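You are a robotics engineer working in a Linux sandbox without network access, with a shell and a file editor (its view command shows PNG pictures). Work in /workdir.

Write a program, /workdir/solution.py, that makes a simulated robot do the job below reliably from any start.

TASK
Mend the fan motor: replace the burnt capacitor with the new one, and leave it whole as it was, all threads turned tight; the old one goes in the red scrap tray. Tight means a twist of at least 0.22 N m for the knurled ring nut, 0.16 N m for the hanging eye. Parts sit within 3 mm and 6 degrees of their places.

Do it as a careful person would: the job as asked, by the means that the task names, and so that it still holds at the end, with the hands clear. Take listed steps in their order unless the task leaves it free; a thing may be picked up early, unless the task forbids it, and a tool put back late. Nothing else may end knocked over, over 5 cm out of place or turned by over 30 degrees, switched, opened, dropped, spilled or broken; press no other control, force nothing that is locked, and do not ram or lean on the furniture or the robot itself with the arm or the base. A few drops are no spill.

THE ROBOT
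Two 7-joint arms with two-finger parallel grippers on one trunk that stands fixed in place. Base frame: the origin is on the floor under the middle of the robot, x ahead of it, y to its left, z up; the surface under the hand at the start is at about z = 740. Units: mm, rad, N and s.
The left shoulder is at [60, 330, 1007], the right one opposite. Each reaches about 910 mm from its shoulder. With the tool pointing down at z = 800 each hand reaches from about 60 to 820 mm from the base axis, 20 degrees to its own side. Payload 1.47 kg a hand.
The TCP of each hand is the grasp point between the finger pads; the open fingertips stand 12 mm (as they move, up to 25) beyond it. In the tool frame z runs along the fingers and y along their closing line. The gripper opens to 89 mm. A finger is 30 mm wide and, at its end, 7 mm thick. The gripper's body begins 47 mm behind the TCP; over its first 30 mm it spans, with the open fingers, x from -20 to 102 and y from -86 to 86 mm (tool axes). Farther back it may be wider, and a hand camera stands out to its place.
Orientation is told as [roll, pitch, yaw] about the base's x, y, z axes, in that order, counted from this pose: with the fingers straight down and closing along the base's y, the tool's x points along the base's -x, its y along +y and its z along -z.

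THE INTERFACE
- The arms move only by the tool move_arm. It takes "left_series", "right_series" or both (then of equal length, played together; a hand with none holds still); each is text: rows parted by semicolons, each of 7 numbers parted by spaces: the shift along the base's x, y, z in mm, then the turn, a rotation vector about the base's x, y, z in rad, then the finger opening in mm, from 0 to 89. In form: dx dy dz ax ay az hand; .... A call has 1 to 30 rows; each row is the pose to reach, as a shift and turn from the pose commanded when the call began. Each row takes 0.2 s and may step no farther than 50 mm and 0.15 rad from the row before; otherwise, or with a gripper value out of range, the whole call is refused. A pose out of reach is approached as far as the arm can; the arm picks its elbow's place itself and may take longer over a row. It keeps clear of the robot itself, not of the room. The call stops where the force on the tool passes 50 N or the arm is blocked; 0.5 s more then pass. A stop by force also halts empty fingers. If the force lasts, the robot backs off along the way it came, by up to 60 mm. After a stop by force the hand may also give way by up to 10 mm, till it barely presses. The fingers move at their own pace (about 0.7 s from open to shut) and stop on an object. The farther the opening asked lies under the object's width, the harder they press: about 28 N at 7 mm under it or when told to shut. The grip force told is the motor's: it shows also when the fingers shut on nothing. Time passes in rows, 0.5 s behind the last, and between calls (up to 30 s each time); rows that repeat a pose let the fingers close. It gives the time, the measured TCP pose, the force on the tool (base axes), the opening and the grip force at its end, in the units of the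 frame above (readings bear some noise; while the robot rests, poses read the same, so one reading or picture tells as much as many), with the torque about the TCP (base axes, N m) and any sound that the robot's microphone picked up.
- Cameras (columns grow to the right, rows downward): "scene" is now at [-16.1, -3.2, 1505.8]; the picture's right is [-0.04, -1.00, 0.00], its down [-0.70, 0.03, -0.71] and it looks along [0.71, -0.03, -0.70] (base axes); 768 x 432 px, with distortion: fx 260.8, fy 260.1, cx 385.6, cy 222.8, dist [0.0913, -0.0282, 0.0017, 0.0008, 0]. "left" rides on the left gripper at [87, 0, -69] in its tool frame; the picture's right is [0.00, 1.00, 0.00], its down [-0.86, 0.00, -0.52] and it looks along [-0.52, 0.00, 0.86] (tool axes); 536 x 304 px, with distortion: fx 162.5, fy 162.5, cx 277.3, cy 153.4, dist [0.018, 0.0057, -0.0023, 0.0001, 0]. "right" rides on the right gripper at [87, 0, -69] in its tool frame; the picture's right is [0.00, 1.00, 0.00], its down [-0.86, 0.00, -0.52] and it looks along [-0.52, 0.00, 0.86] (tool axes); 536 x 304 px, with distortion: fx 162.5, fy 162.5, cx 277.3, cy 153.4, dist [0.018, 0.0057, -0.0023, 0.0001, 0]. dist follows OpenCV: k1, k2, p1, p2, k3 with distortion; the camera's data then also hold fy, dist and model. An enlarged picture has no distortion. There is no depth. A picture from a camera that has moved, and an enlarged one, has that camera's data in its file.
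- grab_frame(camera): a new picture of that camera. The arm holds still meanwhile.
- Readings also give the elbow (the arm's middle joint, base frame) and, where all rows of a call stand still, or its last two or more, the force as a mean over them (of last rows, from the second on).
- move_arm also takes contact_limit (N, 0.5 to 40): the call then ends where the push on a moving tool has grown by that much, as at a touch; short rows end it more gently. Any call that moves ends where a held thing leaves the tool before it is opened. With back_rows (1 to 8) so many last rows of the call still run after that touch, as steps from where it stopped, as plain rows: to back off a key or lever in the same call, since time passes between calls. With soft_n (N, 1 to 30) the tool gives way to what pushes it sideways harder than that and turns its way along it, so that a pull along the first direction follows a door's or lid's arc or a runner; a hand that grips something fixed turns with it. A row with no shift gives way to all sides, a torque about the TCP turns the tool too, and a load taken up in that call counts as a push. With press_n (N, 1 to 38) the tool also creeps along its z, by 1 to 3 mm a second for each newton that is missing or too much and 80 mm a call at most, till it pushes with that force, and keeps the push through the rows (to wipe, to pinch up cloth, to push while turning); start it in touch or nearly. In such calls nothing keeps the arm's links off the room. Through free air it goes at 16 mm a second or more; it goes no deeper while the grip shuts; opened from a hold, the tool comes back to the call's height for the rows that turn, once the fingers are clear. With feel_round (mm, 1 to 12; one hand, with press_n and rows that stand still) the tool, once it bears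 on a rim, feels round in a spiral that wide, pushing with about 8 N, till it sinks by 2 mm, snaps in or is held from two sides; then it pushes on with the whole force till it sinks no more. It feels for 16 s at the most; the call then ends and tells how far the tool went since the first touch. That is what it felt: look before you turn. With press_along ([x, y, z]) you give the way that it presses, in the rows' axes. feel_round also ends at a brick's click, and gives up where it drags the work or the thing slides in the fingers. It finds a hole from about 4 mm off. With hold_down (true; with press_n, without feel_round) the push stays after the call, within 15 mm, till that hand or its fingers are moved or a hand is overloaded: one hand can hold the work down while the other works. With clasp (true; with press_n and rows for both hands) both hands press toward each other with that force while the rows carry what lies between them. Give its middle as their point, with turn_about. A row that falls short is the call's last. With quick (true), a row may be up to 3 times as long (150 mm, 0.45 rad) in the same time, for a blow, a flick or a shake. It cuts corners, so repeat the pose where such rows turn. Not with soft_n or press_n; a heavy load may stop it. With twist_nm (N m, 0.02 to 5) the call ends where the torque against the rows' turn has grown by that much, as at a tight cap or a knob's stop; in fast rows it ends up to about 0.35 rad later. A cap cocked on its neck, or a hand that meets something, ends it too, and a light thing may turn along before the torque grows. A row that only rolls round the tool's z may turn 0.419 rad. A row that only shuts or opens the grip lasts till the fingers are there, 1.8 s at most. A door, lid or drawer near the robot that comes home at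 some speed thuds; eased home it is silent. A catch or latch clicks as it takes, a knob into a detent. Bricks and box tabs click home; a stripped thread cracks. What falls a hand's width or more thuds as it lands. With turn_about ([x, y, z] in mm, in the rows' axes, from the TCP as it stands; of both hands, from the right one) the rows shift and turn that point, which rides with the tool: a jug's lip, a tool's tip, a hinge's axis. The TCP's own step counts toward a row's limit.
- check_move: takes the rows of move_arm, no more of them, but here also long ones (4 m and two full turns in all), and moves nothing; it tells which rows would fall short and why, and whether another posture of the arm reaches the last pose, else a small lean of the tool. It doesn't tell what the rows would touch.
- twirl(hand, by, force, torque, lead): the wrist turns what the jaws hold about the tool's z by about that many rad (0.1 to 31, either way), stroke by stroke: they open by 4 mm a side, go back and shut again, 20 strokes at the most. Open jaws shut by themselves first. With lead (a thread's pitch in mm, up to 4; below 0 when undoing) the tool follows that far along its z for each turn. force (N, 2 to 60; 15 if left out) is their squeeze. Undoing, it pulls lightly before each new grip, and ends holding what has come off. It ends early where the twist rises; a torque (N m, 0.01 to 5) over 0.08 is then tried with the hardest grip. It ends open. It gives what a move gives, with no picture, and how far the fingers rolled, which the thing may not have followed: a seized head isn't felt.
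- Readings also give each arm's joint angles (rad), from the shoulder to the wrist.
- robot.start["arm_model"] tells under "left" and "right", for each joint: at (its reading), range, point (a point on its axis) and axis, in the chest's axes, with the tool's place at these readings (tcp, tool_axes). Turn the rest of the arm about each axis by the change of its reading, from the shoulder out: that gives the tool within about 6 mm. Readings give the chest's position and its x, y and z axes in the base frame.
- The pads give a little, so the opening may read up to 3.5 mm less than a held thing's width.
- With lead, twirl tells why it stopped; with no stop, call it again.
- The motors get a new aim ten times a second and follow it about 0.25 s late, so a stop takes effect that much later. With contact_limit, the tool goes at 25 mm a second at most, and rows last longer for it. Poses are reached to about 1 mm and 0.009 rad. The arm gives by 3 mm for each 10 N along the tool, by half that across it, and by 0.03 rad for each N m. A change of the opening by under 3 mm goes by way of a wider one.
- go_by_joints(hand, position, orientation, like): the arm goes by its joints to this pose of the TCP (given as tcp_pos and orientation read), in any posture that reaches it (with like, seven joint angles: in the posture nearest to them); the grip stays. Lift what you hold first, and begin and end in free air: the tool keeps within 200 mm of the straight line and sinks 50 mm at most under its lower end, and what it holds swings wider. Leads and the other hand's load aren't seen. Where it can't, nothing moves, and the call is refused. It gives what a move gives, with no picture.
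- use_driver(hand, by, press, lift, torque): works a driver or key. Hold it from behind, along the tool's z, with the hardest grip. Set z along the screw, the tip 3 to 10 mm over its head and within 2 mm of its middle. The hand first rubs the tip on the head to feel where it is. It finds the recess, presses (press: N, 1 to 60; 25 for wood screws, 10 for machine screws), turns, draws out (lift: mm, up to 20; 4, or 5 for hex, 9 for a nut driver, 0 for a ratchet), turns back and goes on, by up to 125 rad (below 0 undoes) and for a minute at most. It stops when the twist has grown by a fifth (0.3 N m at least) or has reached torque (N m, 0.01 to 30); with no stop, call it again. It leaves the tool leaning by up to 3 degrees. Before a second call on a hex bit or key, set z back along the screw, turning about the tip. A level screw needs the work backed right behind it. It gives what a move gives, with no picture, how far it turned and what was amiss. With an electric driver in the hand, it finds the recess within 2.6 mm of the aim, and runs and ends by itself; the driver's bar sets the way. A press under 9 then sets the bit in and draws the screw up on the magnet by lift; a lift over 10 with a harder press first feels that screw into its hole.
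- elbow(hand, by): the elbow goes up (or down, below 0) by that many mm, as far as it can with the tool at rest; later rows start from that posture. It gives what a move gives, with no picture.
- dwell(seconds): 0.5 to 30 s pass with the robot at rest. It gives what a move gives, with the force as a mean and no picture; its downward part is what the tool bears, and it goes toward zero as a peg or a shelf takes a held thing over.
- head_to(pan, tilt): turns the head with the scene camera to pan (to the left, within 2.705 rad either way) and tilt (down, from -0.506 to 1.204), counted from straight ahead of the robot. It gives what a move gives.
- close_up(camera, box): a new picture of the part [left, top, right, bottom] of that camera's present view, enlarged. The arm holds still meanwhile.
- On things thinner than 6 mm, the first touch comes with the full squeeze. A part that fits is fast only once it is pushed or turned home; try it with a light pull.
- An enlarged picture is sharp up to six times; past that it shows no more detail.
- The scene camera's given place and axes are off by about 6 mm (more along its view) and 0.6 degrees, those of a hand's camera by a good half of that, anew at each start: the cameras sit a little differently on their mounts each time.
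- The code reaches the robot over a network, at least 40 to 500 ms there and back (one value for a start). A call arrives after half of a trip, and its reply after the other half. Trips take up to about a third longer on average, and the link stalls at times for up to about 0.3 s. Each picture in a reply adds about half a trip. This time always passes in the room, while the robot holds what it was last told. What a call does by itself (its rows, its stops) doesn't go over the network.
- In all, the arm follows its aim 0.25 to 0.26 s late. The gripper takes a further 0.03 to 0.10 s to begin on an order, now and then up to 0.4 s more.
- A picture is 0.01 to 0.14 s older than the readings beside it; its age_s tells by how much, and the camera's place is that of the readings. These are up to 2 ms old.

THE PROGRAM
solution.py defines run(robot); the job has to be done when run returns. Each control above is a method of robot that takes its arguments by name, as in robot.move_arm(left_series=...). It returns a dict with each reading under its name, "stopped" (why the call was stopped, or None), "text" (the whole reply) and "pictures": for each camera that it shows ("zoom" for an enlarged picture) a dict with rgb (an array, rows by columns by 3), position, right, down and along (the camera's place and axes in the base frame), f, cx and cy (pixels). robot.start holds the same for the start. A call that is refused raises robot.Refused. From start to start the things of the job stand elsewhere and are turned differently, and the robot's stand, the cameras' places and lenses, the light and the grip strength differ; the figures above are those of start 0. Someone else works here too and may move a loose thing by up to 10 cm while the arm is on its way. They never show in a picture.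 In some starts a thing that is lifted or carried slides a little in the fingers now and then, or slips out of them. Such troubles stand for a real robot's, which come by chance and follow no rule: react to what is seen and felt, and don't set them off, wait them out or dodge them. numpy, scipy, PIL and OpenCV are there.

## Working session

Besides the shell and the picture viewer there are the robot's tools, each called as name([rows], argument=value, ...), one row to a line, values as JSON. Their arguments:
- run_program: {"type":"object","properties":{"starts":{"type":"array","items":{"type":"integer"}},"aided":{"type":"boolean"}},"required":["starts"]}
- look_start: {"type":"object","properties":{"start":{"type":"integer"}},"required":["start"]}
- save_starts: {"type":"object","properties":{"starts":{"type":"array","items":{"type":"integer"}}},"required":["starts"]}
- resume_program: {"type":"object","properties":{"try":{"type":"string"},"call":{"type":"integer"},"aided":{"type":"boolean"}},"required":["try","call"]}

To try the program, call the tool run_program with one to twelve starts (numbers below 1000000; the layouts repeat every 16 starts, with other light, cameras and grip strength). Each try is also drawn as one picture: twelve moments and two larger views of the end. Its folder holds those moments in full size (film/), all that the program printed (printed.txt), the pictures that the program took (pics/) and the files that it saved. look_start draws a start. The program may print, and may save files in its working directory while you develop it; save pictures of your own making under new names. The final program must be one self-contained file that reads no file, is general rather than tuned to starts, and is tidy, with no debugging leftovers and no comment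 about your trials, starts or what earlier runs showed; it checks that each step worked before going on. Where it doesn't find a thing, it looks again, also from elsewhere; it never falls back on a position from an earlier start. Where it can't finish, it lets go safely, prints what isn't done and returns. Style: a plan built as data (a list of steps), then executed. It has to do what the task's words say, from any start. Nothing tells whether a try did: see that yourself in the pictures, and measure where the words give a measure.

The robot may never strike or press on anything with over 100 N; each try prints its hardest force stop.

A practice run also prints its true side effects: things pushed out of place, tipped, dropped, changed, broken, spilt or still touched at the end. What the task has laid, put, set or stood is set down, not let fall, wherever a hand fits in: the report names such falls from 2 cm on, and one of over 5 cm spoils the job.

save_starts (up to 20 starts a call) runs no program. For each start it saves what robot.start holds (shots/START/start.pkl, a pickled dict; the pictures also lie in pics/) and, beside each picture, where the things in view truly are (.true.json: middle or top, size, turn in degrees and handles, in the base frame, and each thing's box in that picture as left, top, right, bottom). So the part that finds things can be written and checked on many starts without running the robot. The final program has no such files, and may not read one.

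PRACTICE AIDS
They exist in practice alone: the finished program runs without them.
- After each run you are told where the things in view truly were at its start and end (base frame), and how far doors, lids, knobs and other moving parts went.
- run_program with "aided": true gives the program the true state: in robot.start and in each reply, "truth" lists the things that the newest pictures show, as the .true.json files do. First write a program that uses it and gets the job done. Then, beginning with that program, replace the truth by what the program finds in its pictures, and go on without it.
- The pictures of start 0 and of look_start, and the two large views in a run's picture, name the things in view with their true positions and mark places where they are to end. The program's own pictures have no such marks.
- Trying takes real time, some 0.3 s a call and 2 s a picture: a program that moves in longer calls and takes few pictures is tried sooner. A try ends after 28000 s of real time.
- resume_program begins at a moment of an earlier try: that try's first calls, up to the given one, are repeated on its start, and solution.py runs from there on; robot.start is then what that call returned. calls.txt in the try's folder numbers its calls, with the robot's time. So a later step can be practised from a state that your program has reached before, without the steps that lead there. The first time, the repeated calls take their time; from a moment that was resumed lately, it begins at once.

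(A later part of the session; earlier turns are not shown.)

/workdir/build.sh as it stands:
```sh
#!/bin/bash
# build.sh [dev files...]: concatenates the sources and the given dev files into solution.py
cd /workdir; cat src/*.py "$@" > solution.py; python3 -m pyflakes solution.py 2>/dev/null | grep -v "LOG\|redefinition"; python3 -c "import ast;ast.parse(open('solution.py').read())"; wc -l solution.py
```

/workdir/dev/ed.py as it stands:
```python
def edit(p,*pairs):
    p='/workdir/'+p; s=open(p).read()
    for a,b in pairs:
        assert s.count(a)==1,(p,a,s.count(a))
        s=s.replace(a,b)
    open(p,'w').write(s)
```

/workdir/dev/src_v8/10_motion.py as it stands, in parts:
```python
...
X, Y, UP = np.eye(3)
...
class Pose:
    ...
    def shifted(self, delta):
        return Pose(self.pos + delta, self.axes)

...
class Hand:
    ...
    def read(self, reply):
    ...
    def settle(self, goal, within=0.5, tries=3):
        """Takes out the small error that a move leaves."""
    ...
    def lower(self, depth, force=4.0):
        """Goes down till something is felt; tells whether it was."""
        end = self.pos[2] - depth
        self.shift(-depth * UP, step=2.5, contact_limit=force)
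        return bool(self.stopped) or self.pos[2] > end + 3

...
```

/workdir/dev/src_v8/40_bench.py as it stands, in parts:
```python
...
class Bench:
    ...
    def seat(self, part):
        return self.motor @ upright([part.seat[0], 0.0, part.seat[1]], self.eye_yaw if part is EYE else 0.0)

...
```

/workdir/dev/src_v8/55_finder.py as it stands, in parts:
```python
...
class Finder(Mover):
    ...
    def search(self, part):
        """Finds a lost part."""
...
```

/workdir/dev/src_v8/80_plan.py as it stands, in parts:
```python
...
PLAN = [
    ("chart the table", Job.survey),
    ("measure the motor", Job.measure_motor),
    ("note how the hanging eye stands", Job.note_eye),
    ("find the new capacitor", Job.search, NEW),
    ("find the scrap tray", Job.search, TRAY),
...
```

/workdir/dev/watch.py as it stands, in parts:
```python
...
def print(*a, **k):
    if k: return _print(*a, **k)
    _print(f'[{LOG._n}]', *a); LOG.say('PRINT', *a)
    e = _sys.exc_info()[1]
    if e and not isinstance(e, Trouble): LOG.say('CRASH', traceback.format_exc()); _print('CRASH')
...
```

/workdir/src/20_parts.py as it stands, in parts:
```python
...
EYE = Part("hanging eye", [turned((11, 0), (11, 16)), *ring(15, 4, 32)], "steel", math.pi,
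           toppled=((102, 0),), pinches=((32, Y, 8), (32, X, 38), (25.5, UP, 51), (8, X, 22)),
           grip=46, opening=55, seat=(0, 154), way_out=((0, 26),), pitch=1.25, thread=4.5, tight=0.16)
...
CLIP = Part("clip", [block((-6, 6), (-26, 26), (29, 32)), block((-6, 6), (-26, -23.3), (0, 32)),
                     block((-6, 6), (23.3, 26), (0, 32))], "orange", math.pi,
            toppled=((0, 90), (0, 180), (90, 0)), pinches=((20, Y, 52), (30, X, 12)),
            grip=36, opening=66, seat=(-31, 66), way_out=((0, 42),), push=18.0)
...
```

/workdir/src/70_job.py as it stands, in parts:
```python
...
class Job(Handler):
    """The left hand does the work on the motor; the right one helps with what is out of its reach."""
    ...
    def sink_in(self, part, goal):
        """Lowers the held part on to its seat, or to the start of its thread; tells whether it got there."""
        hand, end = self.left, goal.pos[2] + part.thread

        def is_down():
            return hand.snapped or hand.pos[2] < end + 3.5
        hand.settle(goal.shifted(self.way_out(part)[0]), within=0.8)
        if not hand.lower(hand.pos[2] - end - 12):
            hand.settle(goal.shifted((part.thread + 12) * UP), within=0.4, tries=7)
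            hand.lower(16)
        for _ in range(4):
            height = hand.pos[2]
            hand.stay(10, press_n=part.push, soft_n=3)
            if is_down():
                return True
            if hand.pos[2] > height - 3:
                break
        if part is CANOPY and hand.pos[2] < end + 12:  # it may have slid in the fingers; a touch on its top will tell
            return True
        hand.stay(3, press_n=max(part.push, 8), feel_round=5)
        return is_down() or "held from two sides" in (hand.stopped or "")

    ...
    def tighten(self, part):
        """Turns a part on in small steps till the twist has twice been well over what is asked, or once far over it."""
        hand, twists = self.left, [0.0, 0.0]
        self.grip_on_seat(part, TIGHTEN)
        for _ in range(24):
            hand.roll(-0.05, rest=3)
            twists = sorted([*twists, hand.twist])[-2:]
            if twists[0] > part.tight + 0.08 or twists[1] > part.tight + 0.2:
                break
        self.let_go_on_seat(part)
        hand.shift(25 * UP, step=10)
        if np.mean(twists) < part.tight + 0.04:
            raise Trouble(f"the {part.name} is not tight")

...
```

resume_program(try="062_start134", call=276, aided=true)

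```text
start 134: the program ran to its end; ended at 473 s after 1 calls; force stops 0; side effects: capacitor clip is still touched; picture: runs/064_start134/film.png
truly, at the start (base frame, mm): canopy middle [650.0, 250.0, 840.0], turned -90.0 degrees; new capacitor middle [451.0, 196.0, 754.0], turned -114.0 degrees; knurled ring nut middle [650.0, 250.0, 884.0], turned -90.0 degrees; hanging eye middle [650.0, 250.0, 920.0], turned -90.0 degrees; fan scrap tray top [654.0, 11.0, 744.0], turned -126.0 degrees
truly, at the end (base frame, mm): canopy middle [469.0, 457.0, 778.0], turned -60.0 degrees; new capacitor middle [619.0, 250.0, 820.0], turned -90.0 degrees; retaining clip middle [619.0, 249.0, 834.0], turned 90.0 degrees; knurled ring nut middle [646.0, 455.0, 746.0], turned 110.0 degrees; hanging eye middle [453.0, 313.0, 766.0], turned -62.0 degrees; burnt capacitor middle [652.0, 13.0, 758.0], turned 53.0 degrees; fan scrap tray top [654.0, 11.0, 744.0], turned -126.0 degrees; red scrap tray middle [654.0, 11.0, 755.0], turned -126.0 degrees; leaflet middle [900.0, 271.0, 873.0], turned -105.0 degrees
[619.3, 249.1, 854.3] [-0.007, 0.005, 0.004] [-0.9, -0.2, 0.3] [-0.02, 0.0, -0.01] 52.0 None []
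[('retaining clip', [619.0, 249.0, 834.0], 0, 90.0)]
```

resume_program(try="062_start134", call=278, aided=true)

```text
start 134: the program ran to its end; ended at 477 s after 1 calls; force stops 0; side effects: capacitor clip is still touched; picture: runs/065_start134/film.png
truly, at the start (base frame, mm): canopy middle [650.0, 250.0, 840.0], turned -90.0 degrees; new capacitor middle [451.0, 196.0, 754.0], turned -114.0 degrees; knurled ring nut middle [650.0, 250.0, 884.0], turned -90.0 degrees; hanging eye middle [650.0, 250.0, 920.0], turned -90.0 degrees; fan scrap tray top [654.0, 11.0, 744.0], turned -126.0 degrees
truly, at the end (base frame, mm): canopy middle [469.0, 457.0, 778.0], turned -60.0 degrees; new capacitor middle [619.0, 250.0, 820.0], turned -90.0 degrees; retaining clip middle [622.0, 248.0, 828.0], turned 90.0 degrees; knurled ring nut middle [646.0, 455.0, 746.0], turned 110.0 degrees; hanging eye middle [453.0, 313.0, 766.0], turned -62.0 degrees; burnt capacitor middle [652.0, 13.0, 758.0], turned 53.0 degrees; fan scrap tray top [654.0, 11.0, 744.0], turned -126.0 degrees; red scrap tray middle [654.0, 11.0, 755.0], turned -126.0 degrees; leaflet middle [900.0, 271.0, 873.0], turned -105.0 degrees
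[622.4, 247.4, 848.3] [0.036, 0.004, 0.004] [-1.8, -0.8, 16.9] [0.38, 0.08, 0.01] 52.0 None []
[('retaining clip', [622.0, 248.0, 828.0], 2, 90.0)]
```

resume_program(try="062_start134", call=279, aided=true)

```text
start 134: the program ran to its end; ended at 480 s after 1 calls; force stops 1, the hardest at 50 N; side effects: capacitor clip is still touched; picture: runs/066_start134/film.png
truly, at the start (base frame, mm): canopy middle [650.0, 250.0, 840.0], turned -90.0 degrees; new capacitor middle [451.0, 196.0, 754.0], turned -114.0 degrees; knurled ring nut middle [650.0, 250.0, 884.0], turned -90.0 degrees; hanging eye middle [650.0, 250.0, 920.0], turned -90.0 degrees; fan scrap tray top [654.0, 11.0, 744.0], turned -126.0 degrees
truly, at the end (base frame, mm): canopy middle [469.0, 457.0, 778.0], turned -60.0 degrees; new capacitor middle [619.0, 250.0, 820.0], turned -90.0 degrees; retaining clip middle [622.0, 250.0, 823.0], turned 90.0 degrees; knurled ring nut middle [646.0, 455.0, 746.0], turned 110.0 degrees; hanging eye middle [453.0, 313.0, 766.0], turned -62.0 degrees; burnt capacitor middle [652.0, 13.0, 758.0], turned 53.0 degrees; fan scrap tray top [654.0, 11.0, 744.0], turned -126.0 degrees; red scrap tray middle [654.0, 11.0, 755.0], turned -126.0 degrees; leaflet middle [900.0, 271.0, 873.0], turned -105.0 degrees
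[622.7, 249.8, 843.1] [0.021, 0.014, 0.011] [-1.1, -0.8, 1.4] [-0.04, 0.05, -0.02] 52.0 stopped in row 3 (left hand): the force on the tool passed its limit at 50 N (the readings are from after the stop); the commanded pose is now the measured one ['the left tool went since the first touch: [0.2, 2.4, -5.2]']
[('retaining clip', [622.0, 250.0, 823.0], 2, 90.0)]
```

```bash
cd /workdir && python3 - <<'E'
import glob,re,collections
for part in ('new capacitor','clip'):
    C=collections.Counter(); print('==',part); ys=[]
    for f in sorted(glob.glob('/workdir/runs/0[23456][0-9]_*/log.txt')):
        t=open(f).read()
        m=re.search(r'===== mount '+part+r'(.*?)(=====|$)',t,re.S); mot=re.search(r'MOTOR .* at \[(.*?)\]',t)
        if not m or not mot: continue
        mx,my,_=eval(mot.group(1))
        L=m.group(1).split('\n')
        for i,l in enumerate(L):
            if "'press_n': 18.0, 'soft_n': 3" in l and 'contact_limit' in L[i-1]:
                P=lambda l:[round(a-b,1) for a,b in zip(eval(re.search(r' p=(\[.*?\])',l).group(1)),(mx-31,my,841+(part=='clip')))]
                seq=[L[i-1]]+[x for x in L[i:i+4] if "'press_n': 18" in x]
                k=next((j for j,x in enumerate(seq) if 'snap' in x),None)
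                C[k]+=1
                if k==0: ys.append(P(seq[0])[:2])
                if k!=0: print(f[14:-8],[(P(x),'feel'*('feel_round' in x)+'SNAP'*('snap' in x)) for x in seq])
    import numpy as np
    print(C, np.percentile(ys,[0,5,50,95,100],axis=0).T)
E
```

```text
== new capacitor
022_start33 [([-0.5, 0.1, 12.1], ''), ([-0.9, 0.2, 4.5], 'SNAP')]
022_start36 [([-0.2, -0.3, 5.2], ''), ([-0.2, -0.4, -0.5], 'SNAP')]
022_start37 [([-0.3, -0.1, 11.1], ''), ([-0.6, 0.0, 4.8], 'SNAP')]
022_start38 [([-0.5, -0.2, 8.7], ''), ([-0.8, 0.0, 1.2], 'SNAP')]
022_start39 [([0.4, 0.1, 5.4], ''), ([0.2, -0.2, -0.3], 'SNAP')]
022_start40 [([0.3, 0.1, 5.1], ''), ([0.0, 0.1, -0.9], 'SNAP')]
022_start42 [([0.0, -0.2, 11.4], ''), ([-0.3, -0.2, 5.4], 'SNAP')]
022_start43 [([-0.3, -0.1, 6.4], ''), ([-0.5, -0.2, 0.9], 'SNAP')]
022_start44 [([-1.0, -0.2, 7.9], ''), ([-1.6, -0.3, 2.3], 'SNAP')]
022_start45 [([0.4, -0.1, 5.9], ''), ([0.0, -0.1, -0.1], 'SNAP')]
022_start47 [([-0.4, 0.1, 6.6], ''), ([-0.5, 0.1, 0.5], 'SNAP')]
023_start48 [([-0.3, -1.5, 8.5], ''), ([-0.2, -1.2, 7.9], ''), ([-0.8, -0.5, 1.2], 'feel')]
023_start48 [([-0.5, -0.3, 5.4], ''), ([-0.4, 0.0, -0.1], 'SNAP')]
023_start49 [([-0.8, -0.1, 5.1], ''), ([-0.6, -0.1, -0.3], 'SNAP')]
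023_start52 [([0.6, 0.0, 4.3], ''), ([0.7, 0.0, -1.0], 'SNAP')]
023_start56 [([0.8, 0.2, 7.9], ''), ([0.5, 0.0, 0.5], 'SNAP')]
024_start19 [([-0.3, 0.1, 5.4], ''), ([0.2, -0.1, -0.2], 'SNAP')]
024_start58 [([0.3, -0.1, 9.3], ''), ([0.4, -0.1, 3.6], 'SNAP')]
025_start26 [([0.2, -0.1, 10.9], ''), ([-0.2, -0.2, 4.8], 'SNAP')]
025_start29 [([0.8, -0.1, 8.4], ''), ([2.1, -0.6, 8.0], ''), ([0.2, -0.5, 0.5], 'feel')]
025_start29 [([0.4, -0.1, 8.5], ''), ([1.5, -0.3, 8.1], ''), ([-0.7, -0.5, 0.7], 'feel')]
025_start29 [([0.8, -0.2, 4.8], ''), ([0.7, 0.1, -0.8], 'SNAP')]
025_start30 [([0.2, -0.3, 5.7], ''), ([0.2, -0.2, 0.1], 'SNAP')]
025_start34 [([0.0, -0.1, 8.3], ''), ([-0.3, 0.0, 0.4], 'SNAP')]
025_start35 [([0.0, -0.2, 6.0], ''), ([-0.3, -0.1, 0.4], 'SNAP')]
025_start41 [([-0.5, -0.3, 5.9], ''), ([-0.7, -0.1, 0.0], 'SNAP')]
025_start51 [([0.2, -0.1, 5.4], ''), ([0.0, 0.1, -0.4], 'SNAP')]
025_start57 [([-0.1, -0.3, 12.8], ''), ([-0.8, 0.1, 5.4], 'SNAP')]
027_start64 [([-0.6, -0.1, 6.0], ''), ([-0.9, 0.0, 0.3], 'SNAP')]
027_start68 [([-0.2, -0.2, 4.1], ''), ([-0.1, -0.2, -0.7], 'SNAP')]
027_start74 [([0.7, -0.2, 10.4], ''), ([0.3, -0.1, 5.1], 'SNAP')]
032_start0 [([0.2, -0.1, 7.2], ''), ([-0.2, 0.1, 0.6], 'SNAP')]
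032_start1 [([-0.5, -0.4, 5.6], ''), ([-0.6, -0.1, -0.5], 'SNAP')]
032_start10 [([1.6, 0.2, 10.2], ''), ([1.6, 0.0, 4.7], 'SNAP')]
032_start11 [([-0.7, -0.2, 6.5], ''), ([-0.8, 0.0, 0.8], 'SNAP')]
032_start14 [([-0.2, -0.3, 7.6], ''), ([-0.5, -0.3, 0.2], 'SNAP')]
032_start2 [([-0.4, -0.1, 5.9], ''), ([-0.7, -0.2, 0.0], 'SNAP')]
032_start3 [([-0.3, -0.1, 6.7], ''), ([-0.6, 0.0, 0.5], 'SNAP')]
032_start4 [([0.3, -0.3, 5.9], ''), ([0.1, 0.0, 0.3], 'SNAP')]
032_start5 [([-0.7, -0.1, 7.1], ''), ([-0.8, -0.3, -0.5], 'SNAP')]
032_start6 [([-0.7, 0.0, 6.6], ''), ([-1.6, 0.1, -0.9], 'SNAP')]
032_start8 [([0.4, 0.0, 6.7], ''), ([0.4, -0.2, 1.0], 'SNAP')]
032_start9 [([0.0, -0.1, 7.2], ''), ([-0.9, -0.1, 0.2], 'SNAP')]
034_start10 [([1.5, 0.0, 10.7], ''), ([1.0, -0.1, 3.1], 'SNAP')]
034_start12 [([0.0, -0.5, 5.4], ''), ([-0.3, -0.2, -0.5], 'SNAP')]
034_start13 [([-0.9, -0.1, 12.4], ''), ([-1.0, 0.0, 4.9], 'SNAP')]
034_start15 [([0.4, -0.1, 5.2], ''), ([0.9, 0.0, -0.3], 'SNAP')]
034_start3 [([0.3, -0.1, 5.0], ''), ([0.4, -0.3, -0.5], 'SNAP')]
034_start5 [([-0.4, -0.2, 12.5], ''), ([-0.3, -0.2, 4.8], 'SNAP')]
034_start7 [([-0.4, -0.3, 5.2], ''), ([-0.5, -0.1, -0.5], 'SNAP')]
034_start8 [([-1.5, 0.0, 4.6], ''), ([-1.6, 0.1, -1.2], 'SNAP')]
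034_start9 [([-0.5, -0.2, 6.0], ''), ([-0.7, -0.2, -0.1], 'SNAP')]
040_start0 [([-0.8, 0.0, 6.2], ''), ([-0.9, -0.1, 0.4], 'SNAP')]
040_start11 [([0.1, 0.0, 5.6], ''), ([0.0, -0.3, 0.0], 'SNAP')]
040_start12 [([0.6, -0.1, 8.0], ''), ([0.3, -0.3, 2.6], 'SNAP')]
040_start14 [([0.4, -0.2, 10.1], ''), ([-0.1, -0.3, 4.6], 'SNAP')]
040_start17 [([-0.4, -0.2, 8.0], ''), ([-0.6, -0.2, 0.6], 'SNAP')]
040_start23 [([0.4, -0.1, 5.9], ''), ([0.3, -0.1, 0.2], 'SNAP')]
040_start26 [([1.9, 0.2, 11.6], ''), ([1.4, -0.2, 4.2], 'SNAP')]
040_start4 [([-0.4, -0.2, 5.7], ''), ([-0.5, -0.1, -0.1], 'SNAP')]
040_start5 [([0.8, 0.0, 10.1], ''), ([0.7, -0.3, 4.3], 'SNAP')]
040_start6 [([-0.7, 0.0, 6.2], ''), ([-0.9, -0.1, 0.5], 'SNAP')]
044_start10 [([0.8, -0.3, 8.6], ''), ([0.3, -0.1, 3.0], 'SNAP')]
044_start13 [([-0.1, -0.5, 6.1], ''), ([-0.1, -0.6, 0.6], 'SNAP')]
044_start14 [([-0.9, -0.1, 11.7], ''), ([-0.9, 0.0, 5.7], 'SNAP')]
044_start22 [([0.5, -0.2, 5.8], ''), ([0.2, -0.1, 0.6], 'SNAP')]
044_start3 [([1.8, 0.1, 4.3], ''), ([1.5, -0.3, -0.9], 'SNAP')]
044_start7 [([0.2, 0.0, 5.6], ''), ([0.2, -0.2, 0.2], 'SNAP')]
044_start8 [([-0.6, 0.0, 8.0], ''), ([-0.7, -0.2, 0.2], 'SNAP')]
044_start9 [([0.0, 0.1, 4.9], ''), ([-0.1, -0.2, -0.2], 'SNAP')]
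046_start76 [([1.1, 0.3, 5.6], ''), ([0.8, 0.0, -0.1], 'SNAP')]
046_start79 [([0.1, -0.4, 5.4], ''), ([0.0, -0.1, 0.0], 'SNAP')]
046_start80 [([-0.4, -0.1, 6.6], ''), ([-0.7, -0.1, 0.8], 'SNAP')]
046_start87 [([0.6, -0.2, 6.3], ''), ([0.1, -0.2, 0.6], 'SNAP')]
057_start1022 [([0.0, -0.1, 5.3], ''), ([0.0, -0.1, -0.2], 'SNAP')]
057_start1034 [([1.4, 0.3, 10.4], ''), ([1.0, -0.1, 5.4], 'SNAP')]
057_start1054 [([-0.2, -0.2, 5.5], ''), ([-0.2, -0.1, 0.0], 'SNAP')]
057_start1076 [([-0.1, -0.1, 5.4], ''), ([-0.4, 0.0, -0.2], 'SNAP')]
057_start1089 [([0.6, -0.1, 6.0], ''), ([0.3, 0.1, 0.3], 'SNAP')]
057_start1098 [([0.2, 0.1, 10.8], ''), ([0.0, -0.1, 4.9], 'SNAP')]
057_start1113 [([0.6, -0.2, 6.1], ''), ([0.4, -0.1, 0.4], 'SNAP')]
057_start1140 [([-0.1, 0.0, 6.0], ''), ([0.0, -0.1, 0.3], 'SNAP')]
057_start91 [([-0.9, -0.3, 5.8], ''), ([-1.0, 0.0, -0.3], 'SNAP')]
057_start97 [([0.1, -0.4, 5.1], ''), ([0.0, 0.0, 0.0], 'SNAP')]
060_start1010 [([0.0, -0.3, 7.9], ''), ([-0.5, -0.2, 0.6], 'SNAP')]
060_start1026 [([-0.5, -0.1, 5.0], ''), ([-0.4, 0.2, -0.5], 'SNAP')]
060_start1042 [([-0.8, 0.0, 7.5], ''), ([-1.2, -0.1, 0.0], 'SNAP')]
060_start114 [([0.1, -0.2, 4.9], ''), ([-0.1, -0.1, -0.5], 'SNAP')]Traceback (most recent call last):
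  File "<stdin>", line 19, in <module>
    return _quantile_unchecked(
        a, q, axis, out, overwrite_input, method, keepdims, weights)
    return _ureduce(a,
                    func=_quantile_ureduce_func,
    ...<5 lines>...
                    overwrite_input=overwrite_input,
                    method=method)
    r = func(a, **kwargs)
    result = _quantile(arr,
                       quantiles=q,
    ...<2 lines>...
                       out=out,
                       weights=wgt)
    slices_having_nans = np.isnan(arr[-1, ...])
                                  ~~~^^^^^^^^^
IndexError: index -1 is out of bounds for axis 0 with size 0
```

```bash
cd /workdir && cat > dev/clip_stats.py <<'E'
import glob,re,collections,sys
import numpy as np
part='clip'
C=collections.Counter(); ys=[]
for f in sorted(glob.glob(f'/workdir/runs/{sys.argv[1]}/log.txt')):
    t=open(f).read()
    m=re.search(r'===== mount '+part+r'(.*?)(=====|$)',t,re.S); mot=re.search(r'MOTOR .* at \[(.*?)\]',t)
    if not m or not mot: continue
    mx,my,_=eval(mot.group(1))
    L=m.group(1).split('\n')
    for i,l in enumerate(L):
        if "'press_n': 18.0, 'soft_n': 3" in l and 'contact_limit' in L[i-1]:
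            P=lambda l:[round(a-b,1) for a,b in zip(eval(re.search(r' p=(\[.*?\])',l).group(1)),(mx-31,my,842))]
            seq=[L[i-1]]+[x for x in L[i:i+4] if "'press_n': 18" in x]
            k=next((j for j,x in enumerate(seq) if 'snap' in x),None)
            C[k]+=1
            if k==0: ys.append(P(seq[0]))
            if k!=0: print(f[14:-8],*[f"{P(x)}"+'feel'*('feel_round' in x)+'SNAP'*('snap' in x) for x in seq])
print(C, np.percentile(ys,[0,5,50,95,100],axis=0).T)
E
python3 dev/clip_stats.py '0[23456][0-9]_*'
```

```text
022_start39 [0.1, -1.4, 7.8] [0.9, -3.8, 6.1] [0.5, 0.2, -0.1]feelSNAP
022_start44 [0.4, -1.6, 8.2] [1.5, -3.7, 6.5] [0.5, -0.1, 0.1]feelSNAP
024_start58 [0.7, 1.3, 8.5] [0.7, 0.0, -0.1]SNAP
025_start41 [1.0, -1.2, 7.0] [3.1, -2.9, 5.1] [0.4, -0.1, -2.6]feelSNAP
027_start64 [0.0, -1.1, 8.1] [2.2, -3.1, 6.7] [0.6, 0.2, 0.1]feelSNAP
032_start0 [0.2, -0.9, 10.5] [2.2, -3.4, 9.2] [-0.1, 0.1, 2.5]feelSNAP
034_start3 [-0.6, -1.1, 7.7] [1.0, -3.2, 5.8] [-0.5, 0.1, -0.7]feelSNAP
040_start0 [-0.8, 0.3, 10.9] [-1.4, -0.3, 3.1]SNAP
044_start8 [0.1, -1.1, 8.8] [2.6, -2.6, 7.5] [-0.3, 0.3, 0.5]feelSNAP
046_start76 [0.8, -0.7, 9.3] [2.5, -3.6, 7.6] [5.1, 0.3, 1.4]feel
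057_start97 [0.7, 0.6, 8.1] [0.5, -0.3, 0.5]SNAP
060_start1042 [0.6, -0.9, 8.6] [1.6, -3.7, 6.7] [-0.4, 0.4, 0.5]feelSNAP
Counter({0: 73, 2: 8, 1: 3, None: 1}) [[-1.   -0.84 -0.1   0.78  1.4 ]
 [-0.4  -0.4  -0.1   0.1   0.2 ]
 [-0.9  -0.6   0.4   4.68  6.8 ]]
```

```bash
cd /workdir && cp -r src dev/src_v9 && python3 - <<'E'
exec(open('/workdir/dev/ed.py').read())
edit('src/70_job.py',("""            hand.lower(16)
        for _ in range(4):
""","""            hand.lower(16)
        for aside in (0.6, -0.6, 1.2, -1.2, 0.0):
            if part is CLIP and not is_down():  # one of its legs stands on the socket's edge
                hand.settle(goal.shifted((hand.pos[2] - end + 4) * UP + aside * goal.axes[:, 1]), within=0.4, tries=7)
                hand.lower(hand.pos[2] - end + 4)
        for _ in range(4):
"""))
edit('src/70_job.py',('''        """Turns a part on in small steps till the twist has twice been well over what is asked, or once far over it."""
''','''        """Turns a part on in small steps till the twist has twice been well over what is asked, or once far over it.

        As long as the twist allows, the eye goes on till its ring stands as it did.
        """
'''),("""            if twists[0] > part.tight + 0.08 or twists[1] > part.tight + 0.2:
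""","""            short = part is EYE and 0.06 < ((hand.pose @ hand.hold).yaw - self.bench.seat(EYE).yaw) % EYE.period < 0.3
            if twists[0] > part.tight + 0.08 and not short or twists[1] > part.tight + 0.2:
"""))
E
cat > dev/clip_cycles.py <<'E'

_k = [name for name, *_ in PLAN].index("push on the clip") + 1
PLAN[_k:_k] = [("off", Job.put_aside, CLIP), ("on", Job.mount, CLIP)] * 6
E
./build.sh dev/clip_cycles.py dev/watch.py dev/log.py
```

```text
1822 solution.py
```

run_program(starts=[134,39,44,41,76,1042,143,145], aided=true)

```text
start 134: the program ran to its end; ended at 1290 s after 784 calls; force stops 0; side effects: none; picture: runs/067_start134/film.png
truly, at the start (base frame, mm): canopy middle [650.0, 250.0, 840.0], turned -90.0 degrees; new capacitor middle [451.0, 196.0, 754.0], turned -114.0 degrees; knurled ring nut middle [650.0, 250.0, 884.0], turned -90.0 degrees; hanging eye middle [650.0, 250.0, 920.0], turned -90.0 degrees; fan scrap tray top [654.0, 11.0, 744.0], turned -126.0 degrees
truly, at the end (base frame, mm): canopy middle [650.0, 249.0, 840.0], turned -50.0 degrees; new capacitor middle [619.0, 250.0, 820.0], turned -90.0 degrees; knurled ring nut middle [650.0, 250.0, 884.0], turned -167.0 degrees; hanging eye middle [650.0, 250.0, 920.0], turned 92.0 degrees; burnt capacitor middle [652.0, 13.0, 758.0], turned 54.0 degrees; fan scrap tray top [654.0, 11.0, 744.0], turned -126.0 degrees
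[564] Trouble: the fingers missed the canopy.
[784] The fan motor is mended.

start 39: the program ran to its end; ended at 1575 s after 768 calls; force stops 0; side effects: none; picture: runs/067_start39/film.png
truly, at the start (base frame, mm): canopy middle [600.0, 200.0, 840.0], turned -90.0 degrees; new capacitor middle [390.0, 156.0, 754.0], turned -159.0 degrees; knurled ring nut middle [600.0, 200.0, 884.0], turned -90.0 degrees; hanging eye middle [600.0, 200.0, 920.0], turned -90.0 degrees; fan scrap tray top [630.0, -160.0, 744.0], turned -90.0 degrees; red scrap tray middle [630.0, -160.0, 755.0], turned -90.0 degrees
truly, at the end (base frame, mm): canopy middle [601.0, 200.0, 840.0], turned -90.0 degrees; new capacitor middle [569.0, 200.0, 820.0], turned -90.0 degrees; knurled ring nut middle [600.0, 200.0, 884.0], turned -151.0 degrees; hanging eye middle [600.0, 200.0, 920.0], turned 91.0 degrees; burnt capacitor middle [630.0, -161.0, 758.0], turned -91.0 degrees; fan scrap tray top [630.0, -160.0, 744.0], turned -90.0 degrees
[308] Trouble: the clip slipped out of the fingers.
[459] Trouble: the clip slipped out of the fingers.
[768] The fan motor is mended.

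start 44: the program ran to its end; ended at 1453 s after 801 calls; force stops 0; side effects: none; picture: runs/067_start44/film.png
truly, at the start (base frame, mm): canopy middle [700.0, 150.0, 840.0], turned -90.0 degrees; new capacitor middle [720.0, -40.0, 754.0], turned 133.0 degrees; knurled ring nut middle [700.0, 150.0, 884.0], turned -90.0 degrees; hanging eye middle [700.0, 150.0, 920.0], turned -90.0 degrees; fan scrap tray top [730.0, -210.0, 744.0], turned -90.0 degrees
truly, at the end (base frame, mm): canopy middle [700.0, 150.0, 840.0], turned -90.0 degrees; new capacitor middle [669.0, 150.0, 820.0], turned -91.0 degrees; knurled ring nut middle [700.0, 150.0, 884.0], turned -144.0 degrees; hanging eye middle [700.0, 150.0, 920.0], turned 93.0 degrees; burnt capacitor middle [745.0, -211.0, 758.0], turned -90.0 degrees; fan scrap tray top [730.0, -210.0, 744.0], turned -90.0 degrees
[496] Trouble: the clip slipped out of the fingers.
[801] The fan motor is mended.

start 41: the program ran to its end; ended at 1397 s after 775 calls; force stops 0; side effects: none; picture: runs/067_start41/film.png
truly, at the start (base frame, mm): canopy middle [650.0, 200.0, 840.0], turned -90.0 degrees; new capacitor middle [703.0, -18.0, 754.0], turned -9.0 degrees; knurled ring nut middle [650.0, 200.0, 884.0], turned -90.0 degrees; hanging eye middle [650.0, 200.0, 920.0], turned -90.0 degrees; fan scrap tray top [680.0, -160.0, 744.0], turned -90.0 degrees
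truly, at the end (base frame, mm): canopy middle [650.0, 199.0, 840.0], turned -52.0 degrees; new capacitor middle [619.0, 200.0, 820.0], turned -91.0 degrees; knurled ring nut middle [650.0, 200.0, 884.0], turned -166.0 degrees; hanging eye middle [650.0, 200.0, 920.0], turned 88.0 degrees; burnt capacitor middle [691.0, -163.0, 758.0], turned -89.0 degrees; fan scrap tray top [680.0, -160.0, 744.0], turned -90.0 degrees
[176] Trouble: the canopy slipped out of the fingers.
[775] The fan motor is mended.

start 76: the program ran to its end; ended at 1680 s after 855 calls; force stops 0; side effects: none; picture: runs/067_start76/film.png
truly, at the start (base frame, mm): canopy middle [700.0, 150.0, 840.0], turned -90.0 degrees; new capacitor middle [720.0, -40.0, 754.0], turned 134.0 degrees; knurled ring nut middle [700.0, 150.0, 884.0], turned -90.0 degrees; hanging eye middle [700.0, 150.0, 920.0], turned -90.0 degrees; fan scrap tray top [730.0, -210.0, 744.0], turned -90.0 degrees
truly, at the end (base frame, mm): canopy middle [700.0, 149.0, 840.0], turned -90.0 degrees; new capacitor middle [669.0, 150.0, 820.0], turned -90.0 degrees; knurled ring nut middle [700.0, 150.0, 884.0], turned -166.0 degrees; hanging eye middle [700.0, 150.0, 920.0], turned 92.0 degrees; burnt capacitor middle [743.0, -209.0, 758.0], turned -90.0 degrees; fan scrap tray top [730.0, -210.0, 744.0], turned -90.0 degrees
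[490] Trouble: the clip slipped out of the fingers.
[855] The fan motor is mended.

start 1042: the program ran to its end; ended at 1322 s after 799 calls; force stops 0; side effects: none; picture: runs/067_start1042/film.png
truly, at the start (base frame, mm): canopy middle [600.0, 50.0, 840.0], turned -90.0 degrees; new capacitor middle [685.0, -113.0, 754.0], turned -58.0 degrees; knurled ring nut middle [600.0, 50.0, 884.0], turned -90.0 degrees; hanging eye middle [600.0, 50.0, 920.0], turned -90.0 degrees; fan scrap tray top [501.0, -200.0, 744.0], turned 177.0 degrees
truly, at the end (base frame, mm): canopy middle [600.0, 50.0, 840.0], turned -90.0 degrees; new capacitor middle [569.0, 50.0, 820.0], turned -91.0 degrees; knurled ring nut middle [600.0, 50.0, 884.0], turned -167.0 degrees; hanging eye middle [600.0, 50.0, 920.0], turned 89.0 degrees; burnt capacitor middle [503.0, -201.0, 758.0], turned -2.0 degrees; fan scrap tray top [501.0, -200.0, 744.0], turned 177.0 degrees
[799] The fan motor is mended.

start 143: the program ran to its end; ended at 1319 s after 725 calls; force stops 0; side effects: none; picture: runs/067_start143/film.png
truly, at the start (base frame, mm): canopy middle [650.0, 150.0, 840.0], turned -90.0 degrees; new capacitor middle [711.0, -26.0, 754.0], turned -177.0 degrees; knurled ring nut middle [650.0, 150.0, 884.0], turned -90.0 degrees; hanging eye middle [650.0, 150.0, 920.0], turned -90.0 degrees; fan scrap tray top [611.0, -168.0, 744.0], turned -179.0 degrees
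truly, at the end (base frame, mm): canopy middle [651.0, 149.0, 840.0], turned -90.0 degrees; new capacitor middle [619.0, 150.0, 820.0], turned -90.0 degrees; knurled ring nut middle [650.0, 150.0, 884.0], turned -165.0 degrees; hanging eye middle [650.0, 150.0, 920.0], turned 91.0 degrees; burnt capacitor middle [621.0, -168.0, 758.0], turned -178.0 degrees; fan scrap tray top [611.0, -168.0, 744.0], turned -179.0 degrees
[725] The fan motor is mended.

start 145: the program ran to its end; ended at 1360 s after 747 calls; force stops 0; side effects: none; picture: runs/067_start145/film.png
truly, at the start (base frame, mm): canopy middle [600.0, 150.0, 840.0], turned -90.0 degrees; new capacitor middle [496.0, -126.0, 754.0], turned -133.0 degrees; knurled ring nut middle [600.0, 150.0, 884.0], turned -90.0 degrees; hanging eye middle [600.0, 150.0, 920.0], turned -90.0 degrees; fan scrap tray top [642.0, -92.0, 744.0], turned 92.0 degrees
truly, at the end (base frame, mm): canopy middle [601.0, 149.0, 840.0], turned -92.0 degrees; new capacitor middle [569.0, 150.0, 820.0], turned -89.0 degrees; knurled ring nut middle [600.0, 150.0, 884.0], turned -166.0 degrees; hanging eye middle [600.0, 150.0, 920.0], turned 95.0 degrees; burnt capacitor middle [653.0, -93.0, 758.0], turned -87.0 degrees; fan scrap tray top [642.0, -92.0, 744.0], turned 92.0 degrees
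[747] The fan motor is mended.
```

```bash
cd /workdir && ./build.sh && awk 'length>130' solution.py | wc -l && diff dev/clean_v9.py solution.py; python3 - <<'E'
import glob,re,collections,math
C=collections.Counter()
for f in sorted(glob.glob('/workdir/runs/067_*/log.txt')):
    t=open(f).read(); mx,my,_=eval(re.search(r'MOTOR .* at \[(.*?)\]',t).group(1))
    P=lambda l:[round(a-b,1) for a,b in zip(eval(re.search(r' p=(\[.*?\])',l).group(1)),(mx-31,my,842))]
    for s in re.findall(r'===== mount clip(.*?)(?======)',t,re.S):
        s=s[s.rfind('PICK clip'):s.rfind('OFFERED')]
        L=[l for l in s.split('\n') if ("'contact_limit': 4.0" in l and (P(l)[2]<11 or 'STOP' in l)) or 'press_n' in l]
        k=next((j for j,x in enumerate(L) if 'snap' in x),None)
        C[k,'feel_round' in s]+=1
        if k!=0: print(f[14:-8],*[f"{P(x)}"+'press'*('press_n' in x)+'feel'*('feel_round' in x)+'SNAP'*('snap' in x) for x in L])
    for part in ('ring nut','hanging eye'):
        s=re.search(r'===== mount '+part+'(.*?)=====',t,re.S).group(1)
        tl=[l for l in s.split('\n') if '0 0 0 0 0 -0.05' in l]
        print('   ',f[14:-8],part,[float(re.search(r' T=\[[^,]*,[^,]*,([^\]]*)\]',l).group(1)) for l in tl], 'hand yaw %.1f'%math.degrees(float(re.search(r' o=\[[^,]*,[^,]*,([^\]]*)\]',tl[-1]).group(1))), re.search(r'# EYE ERR \[.*?\] (yaw -?\d+)',t).group(1) if 'eye' in part else '')
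print(C)
E
```

```text
1720 solution.py
0
1593a1594,1597
>         for aside in (0.6, -0.6, 1.2, -1.2, 0.0):
>             if part is CLIP and not is_down():  # one of its legs stands on the socket's edge
>                 hand.settle(goal.shifted((hand.pos[2] - end + 4) * UP + aside * goal.axes[:, 1]), within=0.4, tries=7)
>                 hand.lower(hand.pos[2] - end + 4)
1638c1642,1645
<         """Turns a part on in small steps till the twist has twice been well over what is asked, or once far over it."""
---
>         """Turns a part on in small steps till the twist has twice been well over what is asked, or once far over it.
> 
>         As long as the twist allows, the eye goes on till its ring stands as it did.
>         """
1644c1651,1652
<             if twists[0] > part.tight + 0.08 or twists[1] > part.tight + 0.2:
---
>             short = part is EYE and 0.06 < ((hand.pose @ hand.hold).yaw - self.bench.seat(EYE).yaw) % EYE.period < 0.3
>             if twists[0] > part.tight + 0.08 and not short or twists[1] > part.tight + 0.2:
067_start1042 [0.3, -0.8, 10.2] [0.3, -0.2, -0.1]SNAP [0.2, -0.2, -0.1]press
067_start1042 [-0.1, 0.7, 10.5] [0.0, 0.0, -0.3]SNAP [-0.1, -0.1, -0.4]press
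    067_start1042 ring nut [0.1, 0.01, 0.26, 0.2, 0.27, 0.19, 0.09, 0.07, -0.05, 0.33, 0.25, 0.27, 0.52] hand yaw -124.1 
    067_start1042 hanging eye [0.18, 0.22, 0.21, 0.19, 0.27, 0.35] hand yaw 88.7 yaw -0
067_start134 [0.1, -0.2, 10.0] [-0.2, -1.1, 7.7] [-0.6, -0.1, -0.3]SNAP [-0.7, -0.1, -0.3]press
    067_start134 ring nut [0.2, 0.18, 0.23, 0.1, -0.05, 0.2, 0.26, 0.33, 0.3, 0.27, 0.26, 0.24, 0.12, 0.11, 0.19, 0.08, -0.09, 0.01, 0.42] hand yaw -123.6 
    067_start134 hanging eye [0.21, 0.19, 0.21, 0.29, 0.3] hand yaw -88.2 yaw -0
067_start143 [-0.4, 1.2, 8.7] [-0.2, 0.3, 8.6] [-0.1, -0.1, 0.8]SNAP [-0.1, -0.1, 0.7]press
    067_start143 ring nut [0.07, 0.16, 0.14, 0.22, 0.23, 0.28, 0.19, 0.19, 0.07, 0.02, 0.1, 0.26, 0.45] hand yaw -120.8 
    067_start143 hanging eye [0.16, 0.18, 0.26, 0.28, 0.28] hand yaw -89.5 yaw -0
067_start145 [-0.5, -0.5, 10.8] [0.3, -0.1, 2.6]SNAP [0.2, -0.2, 2.5]press
067_start145 [-0.6, -0.3, 10.7] [-0.5, 0.0, 3.0]SNAP [-0.5, 0.0, 3.0]press
    067_start145 ring nut [0.22, 0.17, 0.24, 0.24, 0.27, 0.16, 0.2, 0.22, 0.1, -0.04, -0.07, 0.28, 0.33, 0.48] hand yaw -123.3 
    067_start145 hanging eye [0.19, 0.22, 0.29, 0.27] hand yaw -85.7 yaw 2
    067_start39 ring nut [0.21, 0.15, 0.32, 0.21, 0.29, 0.26, 0.26, 0.16, 0.13, 0.05, -0.03, 0.2, 0.24, 0.36] hand yaw -108.3 
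    067_start39 hanging eye [0.2, 0.19, 0.22, 0.23, 0.31, 0.3] hand yaw -89.0 yaw 2
067_start41 [0.1, -2.0, 8.1] [-0.2, 0.0, 0.2]SNAP [-0.3, 0.0, 0.1]press
067_start41 [0.5, -1.9, 9.5] [-0.8, -0.1, 1.7]SNAP [-1.1, -0.1, 1.6]press
    067_start41 ring nut [0.2, 0.21, 0.16, 0.06, -0.02, -0.01, 0.22, 0.28, 0.36, 0.38] hand yaw -95.2 
    067_start41 hanging eye [0.22, 0.16, 0.23, 0.21, 0.26, 0.46] hand yaw -92.1 yaw -0
067_start44 [-0.5, -1.3, 7.6] [-0.7, -0.2, -0.3]SNAP [-0.8, -0.2, -0.3]press
    067_start44 ring nut [0.23, 0.14, 0.13, 0.02, 0.02, -0.11, 0.23, 0.2, 0.34, 0.31] hand yaw -102.3 
    067_start44 hanging eye [0.2, 0.23, 0.26, 0.3, 0.26] hand yaw -87.7 yaw 1
067_start76 [2.1, -1.3, 8.0] [1.3, 1.0, 8.0] [1.1, -1.1, 8.0] [0.8, 2.2, 8.1] [1.1, 0.0, 0.2]SNAP [1.0, 0.0, 0.1]press
    067_start76 ring nut [0.09, 0.1, 0.13, 0.19, 0.14, 0.21, 0.33, 0.31] hand yaw -93.3 
    067_start76 hanging eye [0.21, 0.24, 0.24, 0.3, 0.31] hand yaw -88.5 yaw 0
Counter({(0, False): 46, (1, False): 7, (2, False): 2, (4, False): 1})
```

```bash
cd /workdir && cp solution.py dev/clean_v10.py && python3 -m pyflakes solution.py; grep -c "LOG\|pickle\|truth\|open(" solution.py; md5sum solution.py
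```

```text
0
8b6f667a17e63d258697030705ed736d  solution.py
python3.13: No module named pyflakes
```

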